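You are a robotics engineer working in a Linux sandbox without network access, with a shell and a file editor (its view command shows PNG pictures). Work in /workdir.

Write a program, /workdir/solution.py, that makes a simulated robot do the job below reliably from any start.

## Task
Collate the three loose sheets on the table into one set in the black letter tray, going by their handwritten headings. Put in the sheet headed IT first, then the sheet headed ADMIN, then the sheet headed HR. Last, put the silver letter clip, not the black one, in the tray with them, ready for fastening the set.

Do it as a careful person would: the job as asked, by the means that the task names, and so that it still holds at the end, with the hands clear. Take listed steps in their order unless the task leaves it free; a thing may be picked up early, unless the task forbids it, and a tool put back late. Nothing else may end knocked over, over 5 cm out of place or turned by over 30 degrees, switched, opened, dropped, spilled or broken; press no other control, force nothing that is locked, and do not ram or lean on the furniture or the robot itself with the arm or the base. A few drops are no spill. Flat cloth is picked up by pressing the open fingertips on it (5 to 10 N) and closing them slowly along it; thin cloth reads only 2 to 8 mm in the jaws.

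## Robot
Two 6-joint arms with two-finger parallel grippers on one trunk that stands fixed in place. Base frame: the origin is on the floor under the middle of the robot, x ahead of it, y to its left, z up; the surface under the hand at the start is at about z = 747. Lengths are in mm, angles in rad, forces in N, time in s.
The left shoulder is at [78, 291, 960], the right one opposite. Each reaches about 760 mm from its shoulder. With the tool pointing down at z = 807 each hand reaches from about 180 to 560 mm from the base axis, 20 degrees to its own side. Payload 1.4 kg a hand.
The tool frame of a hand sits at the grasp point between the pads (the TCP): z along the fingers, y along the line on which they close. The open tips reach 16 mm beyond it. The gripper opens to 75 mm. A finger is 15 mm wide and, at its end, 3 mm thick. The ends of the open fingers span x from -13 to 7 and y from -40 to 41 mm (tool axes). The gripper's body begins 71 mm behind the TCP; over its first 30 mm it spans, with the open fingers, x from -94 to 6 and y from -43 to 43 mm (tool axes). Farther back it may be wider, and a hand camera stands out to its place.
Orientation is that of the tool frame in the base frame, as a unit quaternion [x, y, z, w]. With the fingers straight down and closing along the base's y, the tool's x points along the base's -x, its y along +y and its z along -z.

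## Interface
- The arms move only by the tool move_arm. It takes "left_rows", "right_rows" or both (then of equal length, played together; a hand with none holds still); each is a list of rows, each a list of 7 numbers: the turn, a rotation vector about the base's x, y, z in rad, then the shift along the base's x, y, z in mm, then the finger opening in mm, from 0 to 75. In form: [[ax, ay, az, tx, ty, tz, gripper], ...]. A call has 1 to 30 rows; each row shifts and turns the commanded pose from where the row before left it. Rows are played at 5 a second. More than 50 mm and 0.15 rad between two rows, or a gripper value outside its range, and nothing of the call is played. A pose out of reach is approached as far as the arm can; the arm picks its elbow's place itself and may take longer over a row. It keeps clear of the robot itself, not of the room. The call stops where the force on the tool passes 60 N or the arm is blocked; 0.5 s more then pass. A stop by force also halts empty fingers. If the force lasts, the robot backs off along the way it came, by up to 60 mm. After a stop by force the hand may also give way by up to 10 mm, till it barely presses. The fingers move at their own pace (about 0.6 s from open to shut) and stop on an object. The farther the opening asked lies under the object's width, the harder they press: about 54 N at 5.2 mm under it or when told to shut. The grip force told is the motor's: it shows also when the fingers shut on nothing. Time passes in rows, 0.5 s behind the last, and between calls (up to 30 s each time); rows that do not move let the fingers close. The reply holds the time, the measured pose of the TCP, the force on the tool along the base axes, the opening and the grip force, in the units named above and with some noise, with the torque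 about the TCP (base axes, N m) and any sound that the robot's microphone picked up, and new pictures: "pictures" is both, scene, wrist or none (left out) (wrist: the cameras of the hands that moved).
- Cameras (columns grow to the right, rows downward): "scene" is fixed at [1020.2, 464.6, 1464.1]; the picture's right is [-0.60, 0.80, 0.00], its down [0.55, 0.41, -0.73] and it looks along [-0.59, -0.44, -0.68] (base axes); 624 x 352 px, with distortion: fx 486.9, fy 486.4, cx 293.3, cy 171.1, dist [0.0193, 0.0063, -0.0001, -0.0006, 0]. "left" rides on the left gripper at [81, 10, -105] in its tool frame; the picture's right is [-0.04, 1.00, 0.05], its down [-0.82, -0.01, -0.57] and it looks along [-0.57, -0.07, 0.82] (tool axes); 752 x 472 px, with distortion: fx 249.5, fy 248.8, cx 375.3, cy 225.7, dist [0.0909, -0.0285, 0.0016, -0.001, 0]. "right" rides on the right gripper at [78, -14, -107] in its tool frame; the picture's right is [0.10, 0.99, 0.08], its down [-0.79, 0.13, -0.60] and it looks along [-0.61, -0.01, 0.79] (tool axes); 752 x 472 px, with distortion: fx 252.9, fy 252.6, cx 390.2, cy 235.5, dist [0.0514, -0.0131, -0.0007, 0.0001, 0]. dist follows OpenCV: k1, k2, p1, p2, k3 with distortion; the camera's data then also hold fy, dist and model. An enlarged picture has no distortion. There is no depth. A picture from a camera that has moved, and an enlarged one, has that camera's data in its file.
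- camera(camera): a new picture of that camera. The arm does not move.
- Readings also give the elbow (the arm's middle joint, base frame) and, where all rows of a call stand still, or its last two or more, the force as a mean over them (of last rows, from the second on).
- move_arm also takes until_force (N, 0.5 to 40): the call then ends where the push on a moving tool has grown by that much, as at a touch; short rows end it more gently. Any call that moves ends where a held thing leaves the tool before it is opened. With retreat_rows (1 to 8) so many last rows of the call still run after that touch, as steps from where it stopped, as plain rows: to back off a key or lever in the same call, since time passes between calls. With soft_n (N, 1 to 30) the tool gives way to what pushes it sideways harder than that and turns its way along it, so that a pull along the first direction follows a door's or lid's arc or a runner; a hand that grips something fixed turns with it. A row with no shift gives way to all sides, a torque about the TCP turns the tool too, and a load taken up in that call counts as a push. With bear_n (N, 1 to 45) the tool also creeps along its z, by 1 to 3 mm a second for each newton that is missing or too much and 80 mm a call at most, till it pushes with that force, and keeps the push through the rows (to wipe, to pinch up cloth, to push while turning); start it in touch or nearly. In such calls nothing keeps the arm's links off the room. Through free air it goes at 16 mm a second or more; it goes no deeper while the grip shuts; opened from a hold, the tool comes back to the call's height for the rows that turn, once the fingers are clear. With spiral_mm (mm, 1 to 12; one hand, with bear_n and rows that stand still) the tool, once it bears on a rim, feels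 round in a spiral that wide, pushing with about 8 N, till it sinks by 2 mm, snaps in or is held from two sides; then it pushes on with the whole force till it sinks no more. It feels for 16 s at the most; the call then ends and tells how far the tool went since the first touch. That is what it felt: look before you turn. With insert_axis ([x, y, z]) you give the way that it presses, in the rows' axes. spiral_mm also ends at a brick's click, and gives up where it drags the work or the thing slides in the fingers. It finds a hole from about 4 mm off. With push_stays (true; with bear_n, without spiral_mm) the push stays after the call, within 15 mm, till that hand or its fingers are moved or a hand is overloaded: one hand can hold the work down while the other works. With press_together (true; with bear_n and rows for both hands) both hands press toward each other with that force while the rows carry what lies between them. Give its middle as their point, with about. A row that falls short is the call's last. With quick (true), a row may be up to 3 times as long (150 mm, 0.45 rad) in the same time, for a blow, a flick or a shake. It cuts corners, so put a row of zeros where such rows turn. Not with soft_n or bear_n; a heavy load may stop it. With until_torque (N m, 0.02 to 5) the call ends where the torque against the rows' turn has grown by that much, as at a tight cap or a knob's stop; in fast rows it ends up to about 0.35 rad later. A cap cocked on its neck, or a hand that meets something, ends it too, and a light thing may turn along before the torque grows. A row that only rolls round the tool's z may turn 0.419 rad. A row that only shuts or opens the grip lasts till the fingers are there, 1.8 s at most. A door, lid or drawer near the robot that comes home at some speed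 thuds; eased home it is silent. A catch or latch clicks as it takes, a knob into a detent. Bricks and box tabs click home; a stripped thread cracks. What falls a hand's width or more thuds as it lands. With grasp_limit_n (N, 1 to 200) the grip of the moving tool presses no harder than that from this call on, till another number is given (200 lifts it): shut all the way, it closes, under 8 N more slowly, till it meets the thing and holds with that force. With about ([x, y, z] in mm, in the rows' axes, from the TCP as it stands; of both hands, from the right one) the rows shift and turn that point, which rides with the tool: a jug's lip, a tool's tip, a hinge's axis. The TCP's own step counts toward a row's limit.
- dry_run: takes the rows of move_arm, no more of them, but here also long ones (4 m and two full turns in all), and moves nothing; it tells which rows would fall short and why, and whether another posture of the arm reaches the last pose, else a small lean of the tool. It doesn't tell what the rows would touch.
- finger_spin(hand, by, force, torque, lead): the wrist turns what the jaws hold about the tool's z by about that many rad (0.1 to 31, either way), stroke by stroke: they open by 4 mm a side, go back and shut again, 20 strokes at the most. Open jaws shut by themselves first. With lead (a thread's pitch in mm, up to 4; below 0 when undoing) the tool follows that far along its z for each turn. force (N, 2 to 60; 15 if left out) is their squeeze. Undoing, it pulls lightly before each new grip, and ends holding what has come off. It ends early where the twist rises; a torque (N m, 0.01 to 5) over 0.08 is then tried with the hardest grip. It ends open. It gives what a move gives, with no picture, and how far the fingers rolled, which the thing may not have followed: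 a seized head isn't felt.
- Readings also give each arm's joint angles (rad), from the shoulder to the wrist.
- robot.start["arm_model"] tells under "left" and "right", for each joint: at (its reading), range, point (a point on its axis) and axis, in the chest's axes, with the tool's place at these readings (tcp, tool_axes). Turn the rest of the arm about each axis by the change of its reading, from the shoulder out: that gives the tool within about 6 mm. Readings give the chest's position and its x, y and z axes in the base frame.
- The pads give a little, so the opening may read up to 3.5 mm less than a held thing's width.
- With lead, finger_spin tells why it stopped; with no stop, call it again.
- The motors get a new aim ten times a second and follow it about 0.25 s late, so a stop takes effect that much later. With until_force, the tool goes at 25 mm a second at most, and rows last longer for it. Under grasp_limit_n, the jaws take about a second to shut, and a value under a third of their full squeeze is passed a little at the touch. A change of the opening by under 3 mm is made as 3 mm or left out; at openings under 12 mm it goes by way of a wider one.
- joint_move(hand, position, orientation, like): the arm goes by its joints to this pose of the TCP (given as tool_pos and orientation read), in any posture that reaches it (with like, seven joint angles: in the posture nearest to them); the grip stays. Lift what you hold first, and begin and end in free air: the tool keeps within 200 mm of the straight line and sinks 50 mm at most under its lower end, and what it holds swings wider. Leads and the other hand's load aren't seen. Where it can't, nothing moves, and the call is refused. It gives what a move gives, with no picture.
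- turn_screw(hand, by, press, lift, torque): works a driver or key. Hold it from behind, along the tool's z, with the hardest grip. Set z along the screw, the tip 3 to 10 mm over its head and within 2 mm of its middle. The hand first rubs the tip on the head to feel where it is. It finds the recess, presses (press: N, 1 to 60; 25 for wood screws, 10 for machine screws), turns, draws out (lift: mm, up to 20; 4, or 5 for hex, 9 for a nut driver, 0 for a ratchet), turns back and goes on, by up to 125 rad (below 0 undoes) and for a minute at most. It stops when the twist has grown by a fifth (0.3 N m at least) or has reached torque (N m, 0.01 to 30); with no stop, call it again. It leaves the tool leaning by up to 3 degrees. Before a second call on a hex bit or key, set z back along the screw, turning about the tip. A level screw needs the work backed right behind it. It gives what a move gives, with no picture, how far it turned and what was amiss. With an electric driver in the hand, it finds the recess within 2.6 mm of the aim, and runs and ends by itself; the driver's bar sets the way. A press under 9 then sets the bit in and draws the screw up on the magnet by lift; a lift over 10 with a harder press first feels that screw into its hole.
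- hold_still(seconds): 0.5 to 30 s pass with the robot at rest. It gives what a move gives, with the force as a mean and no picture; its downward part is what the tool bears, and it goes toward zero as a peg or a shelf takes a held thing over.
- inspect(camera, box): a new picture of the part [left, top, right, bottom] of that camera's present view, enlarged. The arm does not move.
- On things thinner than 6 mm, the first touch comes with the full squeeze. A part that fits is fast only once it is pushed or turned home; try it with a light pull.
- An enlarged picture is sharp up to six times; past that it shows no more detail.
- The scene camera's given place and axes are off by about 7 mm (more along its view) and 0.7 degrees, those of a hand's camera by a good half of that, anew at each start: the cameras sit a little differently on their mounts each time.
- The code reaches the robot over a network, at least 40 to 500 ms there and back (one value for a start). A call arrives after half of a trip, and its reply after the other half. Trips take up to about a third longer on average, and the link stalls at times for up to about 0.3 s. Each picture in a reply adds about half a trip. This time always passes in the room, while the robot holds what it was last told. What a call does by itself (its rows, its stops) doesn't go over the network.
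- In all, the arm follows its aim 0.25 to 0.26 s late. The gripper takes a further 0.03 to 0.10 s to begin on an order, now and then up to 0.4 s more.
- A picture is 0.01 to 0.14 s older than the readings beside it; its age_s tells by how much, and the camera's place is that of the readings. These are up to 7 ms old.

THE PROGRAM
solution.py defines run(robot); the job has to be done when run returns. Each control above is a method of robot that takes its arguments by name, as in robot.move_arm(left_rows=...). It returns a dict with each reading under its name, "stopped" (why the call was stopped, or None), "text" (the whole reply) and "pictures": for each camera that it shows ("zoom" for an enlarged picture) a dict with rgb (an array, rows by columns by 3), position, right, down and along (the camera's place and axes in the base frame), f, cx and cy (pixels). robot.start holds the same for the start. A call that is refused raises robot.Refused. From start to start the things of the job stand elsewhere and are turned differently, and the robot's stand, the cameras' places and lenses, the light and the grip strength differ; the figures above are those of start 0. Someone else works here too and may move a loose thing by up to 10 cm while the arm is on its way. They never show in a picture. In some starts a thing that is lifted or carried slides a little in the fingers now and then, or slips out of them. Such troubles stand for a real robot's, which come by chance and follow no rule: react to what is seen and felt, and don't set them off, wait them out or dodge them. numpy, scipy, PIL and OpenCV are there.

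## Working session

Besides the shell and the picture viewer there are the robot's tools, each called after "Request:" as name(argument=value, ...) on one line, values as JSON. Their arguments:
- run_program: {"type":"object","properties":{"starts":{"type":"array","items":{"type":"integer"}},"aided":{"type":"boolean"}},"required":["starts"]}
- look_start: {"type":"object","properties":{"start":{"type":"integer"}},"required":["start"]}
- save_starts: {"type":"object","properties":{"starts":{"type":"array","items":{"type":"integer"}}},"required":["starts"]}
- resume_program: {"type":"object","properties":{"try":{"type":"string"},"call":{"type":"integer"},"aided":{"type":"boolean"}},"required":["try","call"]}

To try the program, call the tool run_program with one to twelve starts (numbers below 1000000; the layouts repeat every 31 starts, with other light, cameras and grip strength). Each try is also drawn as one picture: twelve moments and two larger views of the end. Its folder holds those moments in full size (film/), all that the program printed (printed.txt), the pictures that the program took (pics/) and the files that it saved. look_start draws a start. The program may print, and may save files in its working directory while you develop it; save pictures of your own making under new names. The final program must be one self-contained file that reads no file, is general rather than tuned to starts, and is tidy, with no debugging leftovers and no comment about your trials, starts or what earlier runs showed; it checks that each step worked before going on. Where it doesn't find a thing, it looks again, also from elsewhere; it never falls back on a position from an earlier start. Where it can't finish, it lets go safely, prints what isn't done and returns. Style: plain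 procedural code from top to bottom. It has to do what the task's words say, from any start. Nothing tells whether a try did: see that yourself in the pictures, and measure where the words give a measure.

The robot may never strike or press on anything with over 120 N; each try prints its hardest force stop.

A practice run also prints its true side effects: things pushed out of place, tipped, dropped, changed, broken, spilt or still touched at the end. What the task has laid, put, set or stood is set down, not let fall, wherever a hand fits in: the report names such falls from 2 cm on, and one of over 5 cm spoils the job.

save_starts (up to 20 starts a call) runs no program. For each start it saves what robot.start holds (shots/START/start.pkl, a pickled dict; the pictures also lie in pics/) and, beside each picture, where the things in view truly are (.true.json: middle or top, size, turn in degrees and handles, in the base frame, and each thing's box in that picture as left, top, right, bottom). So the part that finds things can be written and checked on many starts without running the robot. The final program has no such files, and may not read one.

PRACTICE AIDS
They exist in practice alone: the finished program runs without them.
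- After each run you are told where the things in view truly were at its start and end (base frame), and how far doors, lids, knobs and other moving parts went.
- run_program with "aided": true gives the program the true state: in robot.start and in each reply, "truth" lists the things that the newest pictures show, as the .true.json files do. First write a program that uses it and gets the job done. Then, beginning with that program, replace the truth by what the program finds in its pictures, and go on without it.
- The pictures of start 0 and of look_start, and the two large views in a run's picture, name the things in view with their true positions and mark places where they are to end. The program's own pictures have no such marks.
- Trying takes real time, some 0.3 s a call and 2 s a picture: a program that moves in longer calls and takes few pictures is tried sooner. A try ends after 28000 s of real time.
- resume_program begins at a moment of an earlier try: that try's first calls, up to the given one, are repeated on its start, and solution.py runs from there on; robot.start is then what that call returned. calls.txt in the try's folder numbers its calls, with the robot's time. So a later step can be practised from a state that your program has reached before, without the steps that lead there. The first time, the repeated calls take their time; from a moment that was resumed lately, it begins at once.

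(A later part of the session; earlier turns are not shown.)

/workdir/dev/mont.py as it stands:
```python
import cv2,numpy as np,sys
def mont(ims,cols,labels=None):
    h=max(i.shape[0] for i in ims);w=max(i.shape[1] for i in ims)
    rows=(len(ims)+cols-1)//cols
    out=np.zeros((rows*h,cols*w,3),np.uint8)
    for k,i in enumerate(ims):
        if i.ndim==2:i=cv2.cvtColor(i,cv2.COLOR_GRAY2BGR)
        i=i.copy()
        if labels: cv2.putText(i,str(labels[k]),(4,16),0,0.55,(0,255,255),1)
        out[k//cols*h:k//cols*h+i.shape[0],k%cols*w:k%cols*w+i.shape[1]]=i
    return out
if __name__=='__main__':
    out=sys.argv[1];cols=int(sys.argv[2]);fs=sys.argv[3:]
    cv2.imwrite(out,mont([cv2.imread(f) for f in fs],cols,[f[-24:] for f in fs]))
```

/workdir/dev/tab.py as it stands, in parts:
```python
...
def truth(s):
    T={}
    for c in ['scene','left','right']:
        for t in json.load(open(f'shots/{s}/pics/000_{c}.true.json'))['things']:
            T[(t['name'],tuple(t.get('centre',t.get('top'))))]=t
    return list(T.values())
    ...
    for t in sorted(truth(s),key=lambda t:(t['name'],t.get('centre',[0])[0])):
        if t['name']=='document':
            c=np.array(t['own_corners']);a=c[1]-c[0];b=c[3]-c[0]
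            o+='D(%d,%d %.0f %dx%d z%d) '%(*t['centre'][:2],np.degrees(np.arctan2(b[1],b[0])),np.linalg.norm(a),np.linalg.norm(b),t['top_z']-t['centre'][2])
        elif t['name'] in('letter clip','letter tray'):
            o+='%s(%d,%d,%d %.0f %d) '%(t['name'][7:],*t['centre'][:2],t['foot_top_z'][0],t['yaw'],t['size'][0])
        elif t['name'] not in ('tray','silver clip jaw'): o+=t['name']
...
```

```bash
cd /workdir; cat > dev/geo.py <<'E'
import numpy as np,cv2,pickle,json
def cam_R(p): return np.array([p['right'],p['down'],p['along']],float)
def project(p,P):
    P=np.asarray(P,float);q=(P-np.array(p['position']))@cam_R(p).T
    z=np.maximum(q[...,2],1e-3);x=q[...,0]/z;y=q[...,1]/z
    d=p.get('dist')
    if d is not None:
        k1,k2,p1,p2,k3=d;r2=np.minimum(x*x+y*y,4.0);f=1+k1*r2+k2*r2**2+k3*r2**3
        x,y=x*f+2*p1*x*y+p2*(r2+2*x*x),y*f+p1*(r2+2*y*y)+2*p2*x*y
    return np.stack([p['f']*x+p['cx'],p.get('fy',p['f'])*y+p['cy']],-1)
def top(p,z,x0=0,x1=1100,y0=-600,y1=700,s=1.5):
    X,Y=np.meshgrid(np.arange(x1,x0,-s),np.arange(y1,y0,-s),indexing='ij')
    uv=project(p,np.stack([X,Y,X*0+z],-1)).astype(np.float32)
    return cv2.remap(p['rgb'],uv[...,0],uv[...,1],cv2.INTER_CUBIC)
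def load(s): return pickle.load(open(f'/workdir/shots/{s}/start.pkl','rb'))
def loadpic(f):
    p=json.load(open(f[:-4]+'.json'));p['rgb']=cv2.imread(f)[...,::-1].copy();return p
E
cat > /tmp/a.py <<'E'
import sys;sys.path.insert(0,'dev')
from geo import *;from tab import truth;from mont import mont
ims=[]
for s in [11,16]:
    d=load(s);T=truth(s);z=[t for t in T if t['name']=='letter tray'][0]['foot_top_z'][0]
    im=top(d['pictures']['scene'],z,x1=1300)[...,::-1].copy()
    px=lambda x,y:(int((700-y)/1.5),int((1300-x)/1.5))
    for g in range(-600,1300,100):
        cv2.line(im,px(g,700),px(g,-600),(80,80,80),1);cv2.line(im,px(0,g),px(1300,g),(80,80,80),1)
        cv2.putText(im,str(g),px(g,700),0,.4,(0,255,255));cv2.putText(im,str(g),px(10,g),0,.4,(0,255,255))
    for t in T:
        if t['name']=='document': cv2.polylines(im,[np.array([px(*c[:2]) for c in t['own_corners']])],True,(0,0,255),1)
    for y in(300,-300): cv2.circle(im,px(60,y),int(540/1.5),(0,255,0));cv2.circle(im,px(60,y),int(700/1.5),(0,255,0))
    ims.append(im)
cv2.imwrite('v/a.png',mont(ims,2))
E
python3 /tmp/a.py; python3 dev/mont.py v/b.png 2 shots/{2,12}/pics/000_{left,right}.png
```

```text
(no output)
```

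View /workdir/v/a.png

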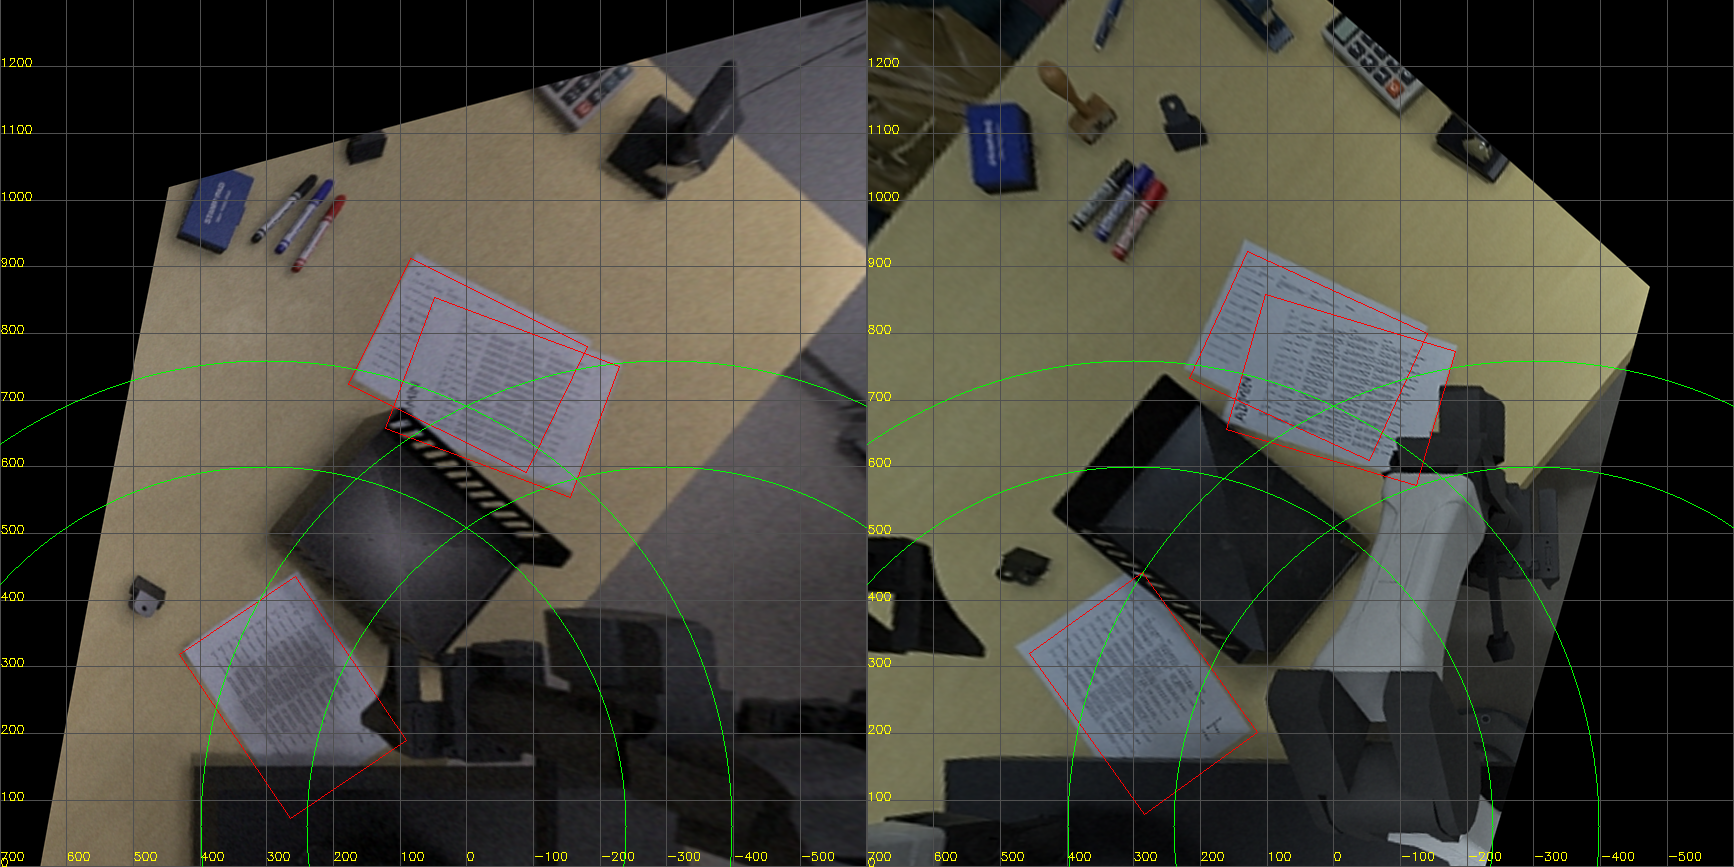

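View /workdir/v/b.png

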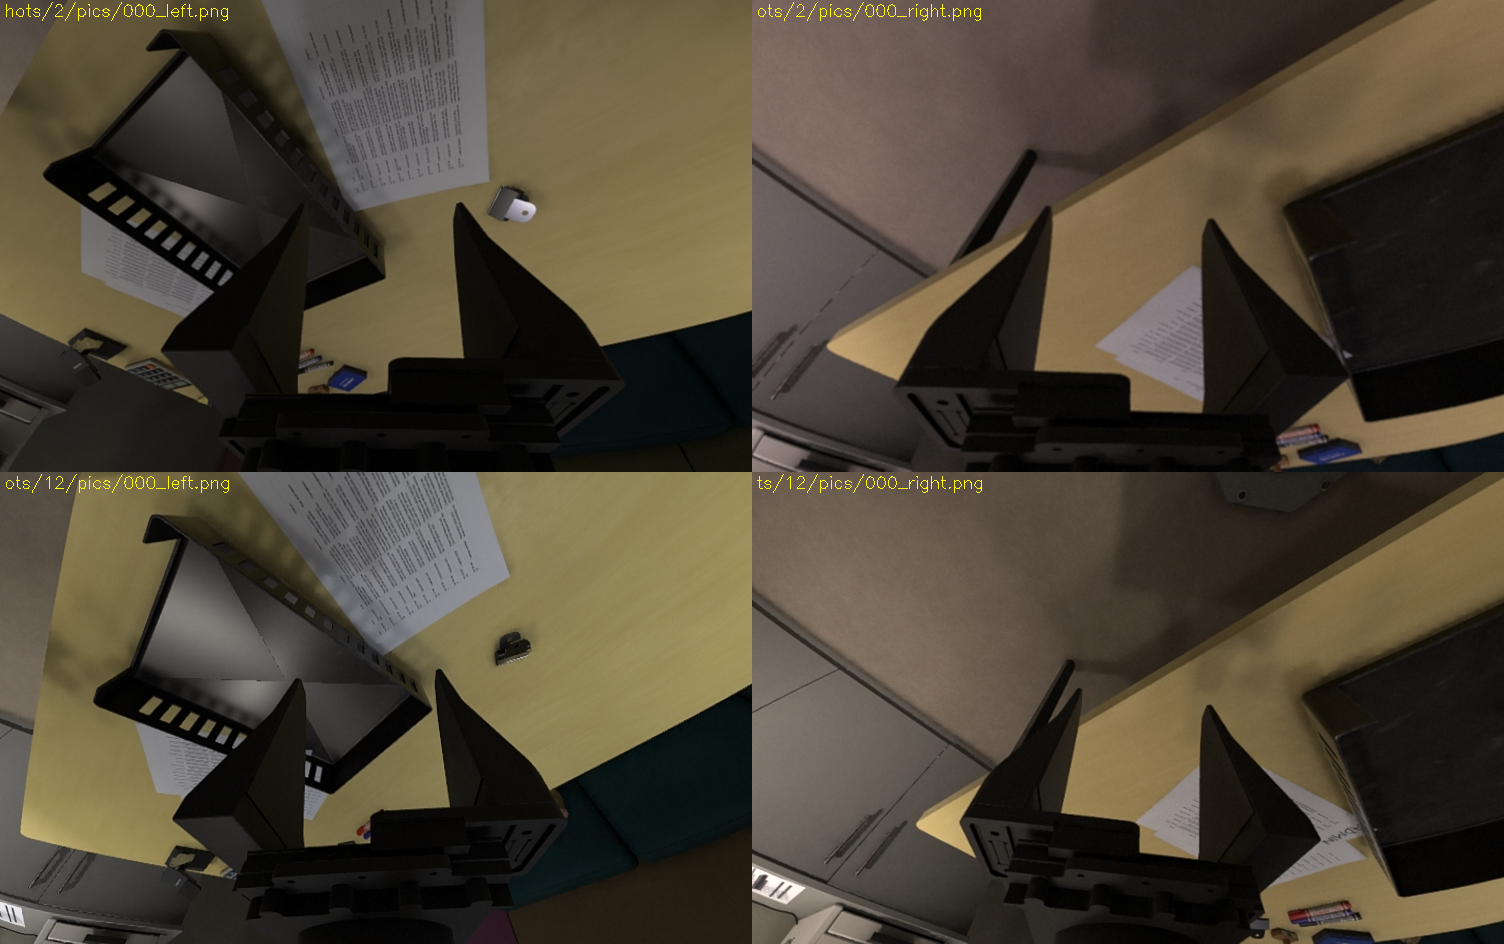

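```bash
cd /workdir; cat > solution.py <<'E'
import numpy as np, time
from scipy.spatial.transform import Rotation as Rot
np.set_printoptions(precision=1,suppress=True,linewidth=200)
def frame(yaw,tilt=0):
    return (Rot.from_rotvec([0,0,yaw])*Rot.from_rotvec([0,-tilt,0])*Rot.from_quat([0,1,0,0]))
def run(robot):
    r=robot.start
    print(r['truth'])
    docs=sorted([t for t in r['truth'] if t['name']=='document'],key=lambda t:t['centre'][0])
    c=np.array(docs[0]['own_corners']);b=c[3]-c[0];yaw=np.arctan2(b[1],b[0]);C=c.mean(0);z=747
    h='left'
    st=dict(p=np.array(r[h+'_tool_pos']),R=Rot.from_quat(r[h+'_orientation']))
    def show(tag,r):
        print(tag,'t',r['time'],'cmd',st['p'],'p',r[h+'_tool_pos'],'drot',np.degrees((Rot.from_quat(r[h+'_orientation'])*st['R'].inv()).as_rotvec()),'F',r[h+'_force'],'T',r[h+'_ft_torque'],'w',r[h+'_width'],r[h+'_finger_force'],r['stopped'],'wall',round(time.time()-t0))
    def go(p,R,g,step=30,**kw):
        d=np.array(p)-st['p'];w=(R*st['R'].inv()).as_rotvec()
        n=int(max(1,np.ceil(np.linalg.norm(d)/step),np.ceil(np.linalg.norm(w)/.12)))
        r=robot.move_arm(**{h+'_rows':[[*(w/n),*(d/n),g]]*n},**kw)
        st['p']=np.array(p,float);st['R']=R;show('go',r);return r
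    t0=time.time()
    R=frame(yaw)
    r=go([C[0],C[1],z+120],R,75)
    r=go([C[0],C[1],z+45],R,75,pictures='wrist')
    r=go([C[0],C[1],z-5],R,75,step=3,until_force=5)
    print(r['text'])
    r=robot.move_arm(left_rows=[[0,0,0,0,0,0,75]]*5,bear_n=7,pictures='wrist');show('bear',r)
    print(r['text'])
    r=robot.move_arm(left_rows=[[0,0,0,0,0,0,g] for g in np.linspace(71,35,10)],bear_n=7,pictures='both');show('half',r)
    r=robot.move_arm(left_rows=[[0,0,0,0,0,0,g] for g in np.linspace(31,0,8)],bear_n=7,pictures='both');show('shut',r)
    print([t for t in r['truth'] if t['name']=='document'][0])
    r=robot.move_arm(left_rows=[[0,0,0,0,0,10,0]]*5,pictures='both');show('up',r)
    r=robot.move_arm(left_rows=[[0,0,0,10,0,20,0]]*5,pictures='both');show('up',r)
    print([t for t in r['truth'] if t['name']=='document'][0])
    robot.inspect(camera='scene',box=[330,60,530,260])
    r=robot.move_arm(left_rows=[[0,0,0,-5,0,-14,0]]*10,pictures='both');show('down',r)
    r=robot.move_arm(left_rows=[[0,0,0,0,0,0,g] for g in np.linspace(15,75,5)]+[[0,0,0,0,0,30,75]]*5,pictures='both');show('open',r)
    print([t for t in r['truth'] if t['name']=='document'][0])
E
```

```text
(no output)
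```

Request:
run_program(starts=[0], aided=true)

```text
start 0: the program ran to its end; ended at 32 s after 11 calls; force stops 0; side effects: it is still touched; picture: runs/003_start0/film.png
truly, at the start (base frame, mm): document middle [304.0, 268.0, 748.0], its own corners [[125.0, 301.0, 749.0], [213.0, 110.0, 750.0], [483.0, 235.0, 747.0], [394.0, 425.0, 753.0]], 100% lying open; tray top [503.0, 83.0, 751.0], turned -49.0 degrees; document middle [695.0, -108.0, 748.0], its own corners [[533.0, -191.0, 749.0], [718.0, -288.0, 747.0], [857.0, -26.0, 748.0], [671.0, 72.0, 747.0]], 100% lying open; document middle [754.0, -70.0, 748.0], its own corners [[582.0, -131.0, 747.0], [754.0, -252.0, 749.0], [925.0, -9.0, 750.0], [754.0, 112.0, 751.0]], 100% lying open; letter clip middle [537.0, 353.0, 755.0], turned 109.0 degrees; letter tray middle [503.0, 83.0, 777.0], turned -49.0 degrees; silver clip jaw middle [544.0, 355.0, 760.0], turned to -0.0 degrees (shut 0.0, open 30.0)
truly, at the end (base frame, mm): document middle [317.0, 248.0, 760.0], its own corners [[160.0, 256.0, 821.0], [249.0, 83.0, 756.0], [493.0, 233.0, 752.0], [386.0, 411.0, 763.0]], 97% lying open; tray top [503.0, 83.0, 751.0], turned -49.0 degrees; document middle [695.0, -108.0, 748.0], its own corners [[533.0, -191.0, 749.0], [718.0, -288.0, 747.0], [857.0, -26.0, 748.0], [671.0, 72.0, 747.0]], 100% lying open; document middle [754.0, -70.0, 748.0], its own corners [[582.0, -131.0, 747.0], [754.0, -252.0, 749.0], [925.0, -9.0, 750.0], [754.0, 112.0, 751.0]], 100% lying open; letter clip middle [537.0, 353.0, 755.0], turned 109.0 degrees; silver clip jaw middle [544.0, 355.0, 760.0], turned to -0.0 degrees (shut 0.0, open 30.0); letter tray middle [503.0, 83.0, 777.0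], turned -49.0 degrees
truly, parts that move: silver clip jaw turns from 0 (shut) to 30 (open) degrees: -0 at the start, -0 to -0 on the way, -0 at the end
.02, 7.6]
left_ft_torque: [0.25, 0.12, -0.04]
left_width: 75.0
left_finger_force: 0.1
left_joint angles: [0.051, 0.419, 0.0, 2.288, 0.433, 1.578, 0.482]
left_elbow: [187.1, 294.2, 1200.9]
right_tool_pos: [265.8, -57.0, 999.3]
right_orientation: [-0.002, 1.0, 0.005, -0.001]
right_force: [0.6, 1.0, -0.2]
right_mean force: [0.28, 0.17, -0.07]
right_ft_torque: [-0.01, 0.0, -0.01]
right_width: 75.0
right_finger_force: 0.1
right_joint angles: [0.768, 0.293, 0.0, 1.412, 1.431, 1.562, 0.764]
right_elbow: [129.0, -233.0, 1213.0]
left joints allow a turn about the tool's z of: [2.618, -1.571]
chest position: [-0.0, -0.2, 959.9]
chest axes: [[1.0, 0.0, 0.0001], [0.0, 1.0, 0.0001], [-0.0001, -0.0001, 1.0]]
half t 18.0 cmd [303.8 267.8 742. ] p [304.5, 267.8, 763.8] drot [ 0.1  0.1 -0.2] F [-2.3, 1.4, 10.9] T [-0.01, -0.08, -0.06] w 33.2 2.2 None wall 30
shut t 22.1 cmd [303.8 267.8 742. ] p [304.9, 266.8, 763.5] drot [-0.2  0.1 -0.2] F [-0.2, 1.2, 11.4] T [-0.03, 0.0, 0.04] w 1.5 54.1 None wall 41
{'name': 'document', 'centre': [310.0, 255.0, 763.0], 'corners': [[382.0, 403.0, 765.0], [169.0, 294.0, 824.0], [217.0, 112.0, 772.0], [479.0, 224.0, 751.0]], 'top_z': 824.0, 'own_corners': [[169.0, 294.0, 824.0], [217.0, 112.0, 772.0], [479.0, 224.0, 751.0], [382.0, 403.0, 765.0]], 'lies_open': 0.82}
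up t 23.9 cmd [303.8 267.8 742. ] p [299.2, 267.1, 799.1] drot [-0.3  0.8 -0.2] F [0.6, -0.5, -3.0] T [-0.06, -0.03, -0.01] w 1.5 53.4 None wall 45
up t 25.6 cmd [303.8 267.8 742. ] p [351.6, 265.8, 901.4] drot [-0.3  0.2  0.1] F [-6.1, -1.6, -1.5] T [-0.04, -0.05, 0.02] w 1.5 54.4 None wall 50
{'name': 'document', 'centre': [362.0, 256.0, 887.0], 'corners': [[434.0, 399.0, 883.0], [229.0, 299.0, 958.0], [317.0, 113.0, 948.0], [518.0, 246.0, 821.0]], 'top_z': 958.0, 'own_corners': [[229.0, 299.0, 958.0], [317.0, 113.0, 948.0], [518.0, 246.0, 821.0], [434.0, 399.0, 883.0]], 'lies_open': 0.74}
down t 28.5 cmd [303.8 267.8 742. ] p [307.3, 267.0, 767.2] drot [-0.3 -0.7 -0. ] F [0.3, 0.8, 4.1] T [-0.02, -0.02, 0.01] w 1.5 54.0 None wall 57
open t 32.2 cmd [303.8 267.8 742. ] p [300.7, 267.7, 906.4] drot [-0.1  0.8 -0. ] F [3.5, -0.9, -2.2] T [-0.04, -0.05, 0.05] w 74.5 0.0 None wall 65
{'name': 'document', 'centre': [317.0, 248.0, 760.0], 'corners': [[386.0, 411.0, 763.0], [160.0, 256.0, 821.0], [249.0, 83.0, 756.0], [493.0, 233.0, 752.0]], 'top_z': 821.0, 'own_corners': [[160.0, 256.0, 821.0], [249.0, 83.0, 756.0], [493.0, 233.0, 752.0], [386.0, 411.0, 763.0]], 'lies_open': 0.97}
```

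View /workdir/runs/003_start0/film.png

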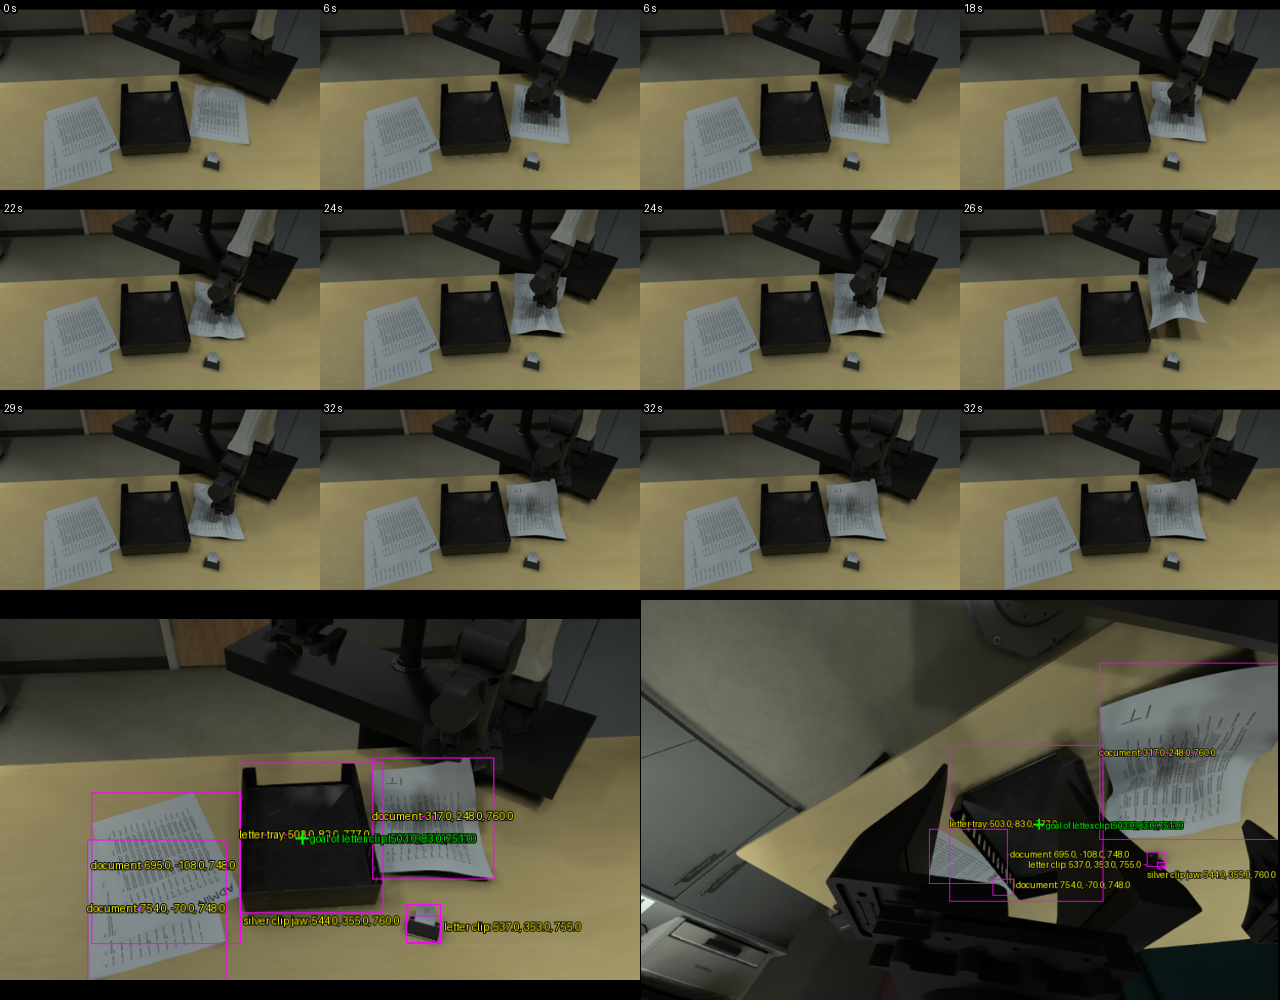

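```bash
cd /workdir; ls runs/003_start0 runs/003_start0/*/; cat runs/003_start0/calls.txt | cut -c1-200; sed -n 2,40p runs/003_start0/printed.txt
```

```text
runs/003_start0:
calls.txt
film
film.png
pics
printed.txt
solution.py

runs/003_start0/film/:
00_0s.png
01_6s.png
02_6s.png
03_18s.png
04_22s.png
05_24s.png
06_24s.png
07_26s.png
08_29s.png
09_32s.png
10_32s.png
11_32s.png

runs/003_start0/pics/:
000_left.json
000_left.png
000_right.json
000_right.png
000_scene.json
000_scene.png
002_left.json
002_left.png
005_left.json
005_left.png
006_left.json
006_left.png
006_scene.json
006_scene.png
007_left.json
007_left.png
007_scene.json
007_scene.png
008_left.json
008_left.png
008_scene.json
008_scene.png
009_left.json
009_left.png
009_scene.json
009_scene.png
010_zoom.json
010_zoom.png
011_left.json
011_left.png
011_scene.json
011_scene.png
012_left.json
012_left.png
012_scene.json
012_scene.png
1 1.8 s move_arm
2 3.0 s move_arm
3 6.2 s move_arm
4 7.8 s move_arm
5 18.0 s move_arm
6 22.1 s move_arm
7 23.9 s move_arm
8 25.6 s move_arm
9 25.9 s inspect
10 28.5 s move_arm
11 32.2 s move_arm
go t 1.8 cmd [303.8 267.8 867. ] p [305.1, 268.6, 869.8] drot [ 0.3 -0.4  0.1] F [-0.3, -1.4, 2.3] T [0.06, 0.06, 0.06] w 75.0 0.0 None wall 1
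go t 3.0 cmd [303.8 267.8 792. ] p [306.0, 268.2, 795.5] drot [ 0.4 -0.4 -0. ] F [0.1, -1.1, 1.9] T [0.03, 0.06, 0.04] w 75.0 0.1 None wall 3
go t 6.2 cmd [303.8 267.8 742. ] p [305.3, 268.1, 764.0] drot [ 0.4 -0.2 -0.2] F [1.9, 0.4, 0.6] T [0.07, 0.07, -0.02] w 75.0 0.1 stopped in row 13 (left hand): the force on the tool changed by as much as was asked; the commanded pose now lies on the row's line, as far along as the tool got wall 6
time: 6.2
left_tool_pos: [305.3, 268.1, 764.0]
left_orientation: [-0.213, 0.977, 0.003, 0.002]
left_force: [1.9, 0.4, 0.6]
left_ft_torque: [0.07, 0.07, -0.02]
left_width: 75.0
left_finger_force: 0.1
left_joint angles: [0.052, 0.417, 0.0, 2.288, 0.435, 1.58, 0.482]
left_elbow: [187.2, 293.1, 1201.0]
right_tool_pos: [265.8, -57.0, 999.3]
right_orientation: [-0.002, 1.0, 0.005, -0.001]
right_force: [0.0, -0.6, 0.4]
right_ft_torque: [-0.01, 0.01, -0.02]
right_width: 75.0
right_finger_force: 0.1
right_joint angles: [0.768, 0.293, 0.0, 1.412, 1.431, 1.562, 0.764]
right_elbow: [129.0, -233.0, 1213.0]
left joints allow a turn about the tool's z of: [2.618, -1.571]
chest position: [0.1, -0.1, 959.9]
chest axes: [[1.0, 0.0, 0.0], [0.0, 1.0, 0.0], [0.0, 0.0, 1.0]]
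stopped in row 13 (left hand): the force on the tool changed by as much as was asked; the commanded pose now lies on the row's line, as far along as the tool got
bear t 7.8 cmd [303.8 267.8 742. ] p [305.3, 268.5, 763.7] drot [ 0.4 -0.2 -0.2] F [-1.7, -0.4, 9.4] T [0.25, 0.12, -0.04] w 75.0 0.1 None wall 10
time: 7.8
left_tool_pos: [305.3, 268.5, 763.7]
left_orientation: [-0.213, 0.977, 0.003, 0.002]
left_force: [-1.7, -0.4, 9.4]
left_mean force: [-1.65, -0.02, 7.6]
left_ft_torque: [0.25, 0.12, -0.04]
left_width: 75.0
left_finger_force: 0.1
left_joint angles: [0.051, 0.419, 0.0, 2.288, 0.433, 1.578, 0.482]
left_elbow: [187.1, 294.2, 1200.9]
right_tool_pos: [265.8, -57.0, 999.3]
right_orientation: [-0.002, 1.0, 0.005, -0.001]
right_force: [0.6, 1.0, -0.2]
right_mean force: [0.28, 0.17, -0.07]
```

```bash
cd /workdir; p=runs/003_start0/pics; python3 dev/mont.py v/a.png 2 $p/{005,006,007,009}_left.png $p/010_zoom.png $p/012_left.png; cat $p/010_zoom.json; python3 -c "
import cv2;print(cv2.imread('$p/010_zoom.png').shape)"
```

```text
{"position": [1020.2, 464.6, 1464.1], "right": [-0.5975, 0.8019, 0.0], "down": [0.5465, 0.4072, -0.7318], "along": [-0.5868, -0.4372, -0.6815], "f": 852.3, "cx": 73.4, "cy": 194.3, "age_s": 0.101}(350, 624, 3)
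```

View /workdir/v/a.png

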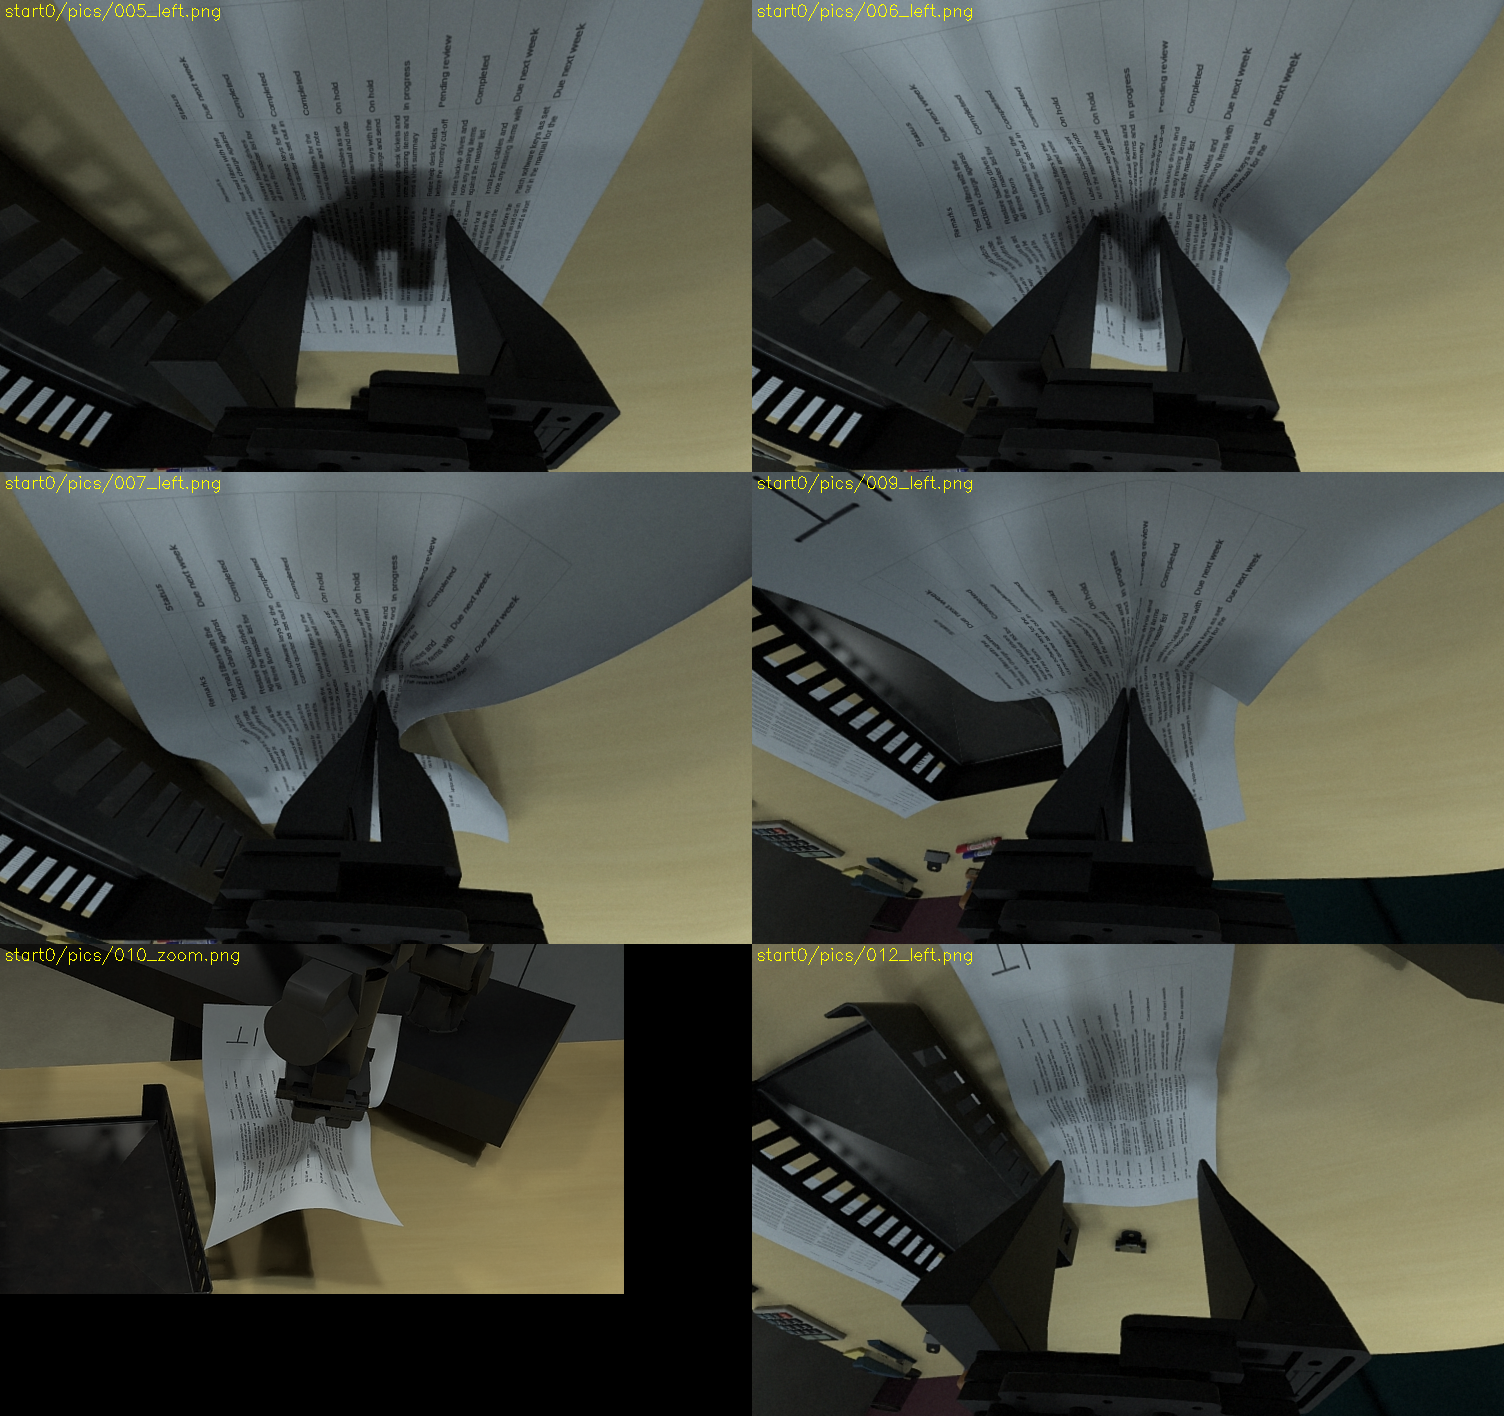

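```bash
cd /workdir; cat > dev/lib0.py <<'E'
import numpy as np, time
from scipy.spatial.transform import Rotation as Rot
np.set_printoptions(precision=1,suppress=True,linewidth=200)
TRAYS=[(503,83),(482,61),(496,59),(509,59),(485,109),(486,99),(504,124),(506,110),(507,54),(494,106),(531,8),(480,110),(464,99),(504,134),(501,84),(509,122),(491,141),(506,125),(512,80),(524,28),(470,118),(482,164),(515,84),(507,113),(454,86),(516,66),(487,135),(484,138),(485,125),(491,36),(493,112)]
def frame(yaw,tilt=0,roll=0):
    return (Rot.from_rotvec([0,0,yaw])*Rot.from_rotvec([0,-tilt,0])*Rot.from_quat([0,1,0,0])*Rot.from_rotvec([0,0,roll]))
def thing(r,n): return [t for t in r['truth'] if t['name']==n]
def layout(r):
    c=thing(r,'letter tray')[0]['centre'][:2]
    return int(np.argmin(np.linalg.norm(np.array(TRAYS)-c,axis=1)))
def docs(r): return sorted(thing(r,'document'),key=lambda t:t['centre'][0])
def pdoc(tag,t): print(tag,'c',t['centre'],'top',t['top_z'],'open',t['lies_open'],np.array(t['own_corners'],int).tolist())
class Arm:
    def __init__(s,robot,h):
        s.robot=robot;s.h=h;r=robot.start;s.r=r
        s.p=np.array(r[h+'_tool_pos']);s.R=Rot.from_quat(r[h+'_orientation']);s.g=75 if r[h+'_finger_force']<10 else 0
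    def show(s,tag,r):
        h=s.h;s.r=r
        print(h[0],tag,'t',r['time'],'cmd',s.p,'p',r[h+'_tool_pos'],'dr',np.degrees((Rot.from_quat(r[h+'_orientation'])*s.R.inv()).as_rotvec()),'F',r[h+'_force'],'T',r[h+'_ft_torque'],'w',r[h+'_width'],r[h+'_finger_force'],(r['stopped'] or '')[:70])
    def pos(s): return np.array(s.r[s.h+'_tool_pos'])
    def rows(s,rows,tag='rows',**kw):
        r=s.robot.move_arm(**{s.h+'_rows':[[float(x) for x in q] for q in rows]},**kw)
        for q in rows: s.p=s.p+q[3:6];s.R=Rot.from_rotvec(q[:3])*s.R
        s.g=rows[-1][6]
        if r['stopped'] or 'bear_n' in kw: s.p[2]=r[s.h+'_tool_pos'][2]
        s.show(tag,r);return r
    def go(s,p,R=None,g=None,step=30,tag='go',**kw):
        R=s.R if R is None else R;g=s.g if g is None else g
        d=np.array(p)-s.p;w=(R*s.R.inv()).as_rotvec()
        n=int(max(1,np.ceil(np.linalg.norm(d)/step),np.ceil(np.linalg.norm(w)/.12)))
        return s.rows([[*(w/n),*(d/n),g]]*n,tag,**kw)
    def by(s,d,**kw): return s.go(s.p+d,**kw)
    def grip(s,g,n=1,**kw): return s.rows([[0,0,0,0,0,0,x] for x in np.linspace(s.g,g,n+1)[1:]],'grip',**kw)
E
cat dev/lib0.py - > solution.py <<'E'
def run(robot):
    r=robot.start;k=layout(r);z=thing(r,'letter tray')[0]['foot_top_z'][0]
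    c=np.array(docs(r)[0]['own_corners']);b=c[3]-c[0];yaw=np.arctan2(b[1],b[0]);C=c.mean(0);C[2]=z
    u=np.array([np.cos(yaw),np.sin(yaw),0]);v=np.array([-u[1],u[0],0]);Z=np.array([0,0,1.])
    a=Arm(robot,'left')
    P,y,g={1:(C,yaw,40),2:(C,yaw,24),3:(C+v*100,yaw,50),4:(C+u*130,yaw,36),5:(C+v*85+u*128,yaw-np.pi/4,70),6:(C,yaw-np.pi/2,36)}[k]
    R=frame(y)
    a.go(P+Z*120,R,g);a.go(P+Z*40)
    a.go(P-Z*5,step=3,until_force=5)
    a.grip(g,4,bear_n=6,pictures='wrist')
    a.grip(0,int(g/4),bear_n=6,pictures='wrist')
    r=a.by(Z*100+u*40,step=15,pictures='both');pdoc('lifted',docs(r)[0])
    r=a.by(-Z*88,step=15)
    a.grip(g,4)
    a.by(Z*200+u*30)
    r=robot.camera(camera='scene');pdoc('after',docs(r)[0])
    robot.hold_still(seconds=6)
    r=robot.camera(camera='left');pdoc('later',docs(r)[0])
    if k==1: print(robot.dry_run(left_rows=[[0,0,0,0,0,0,g]])['text'][-400:]);print(robot.dry_run(left_rows=[[0,0,0,600,0,0,g]])['text'][-600:])
    print('\n'*1500)
E
```

```text
(no output)
```

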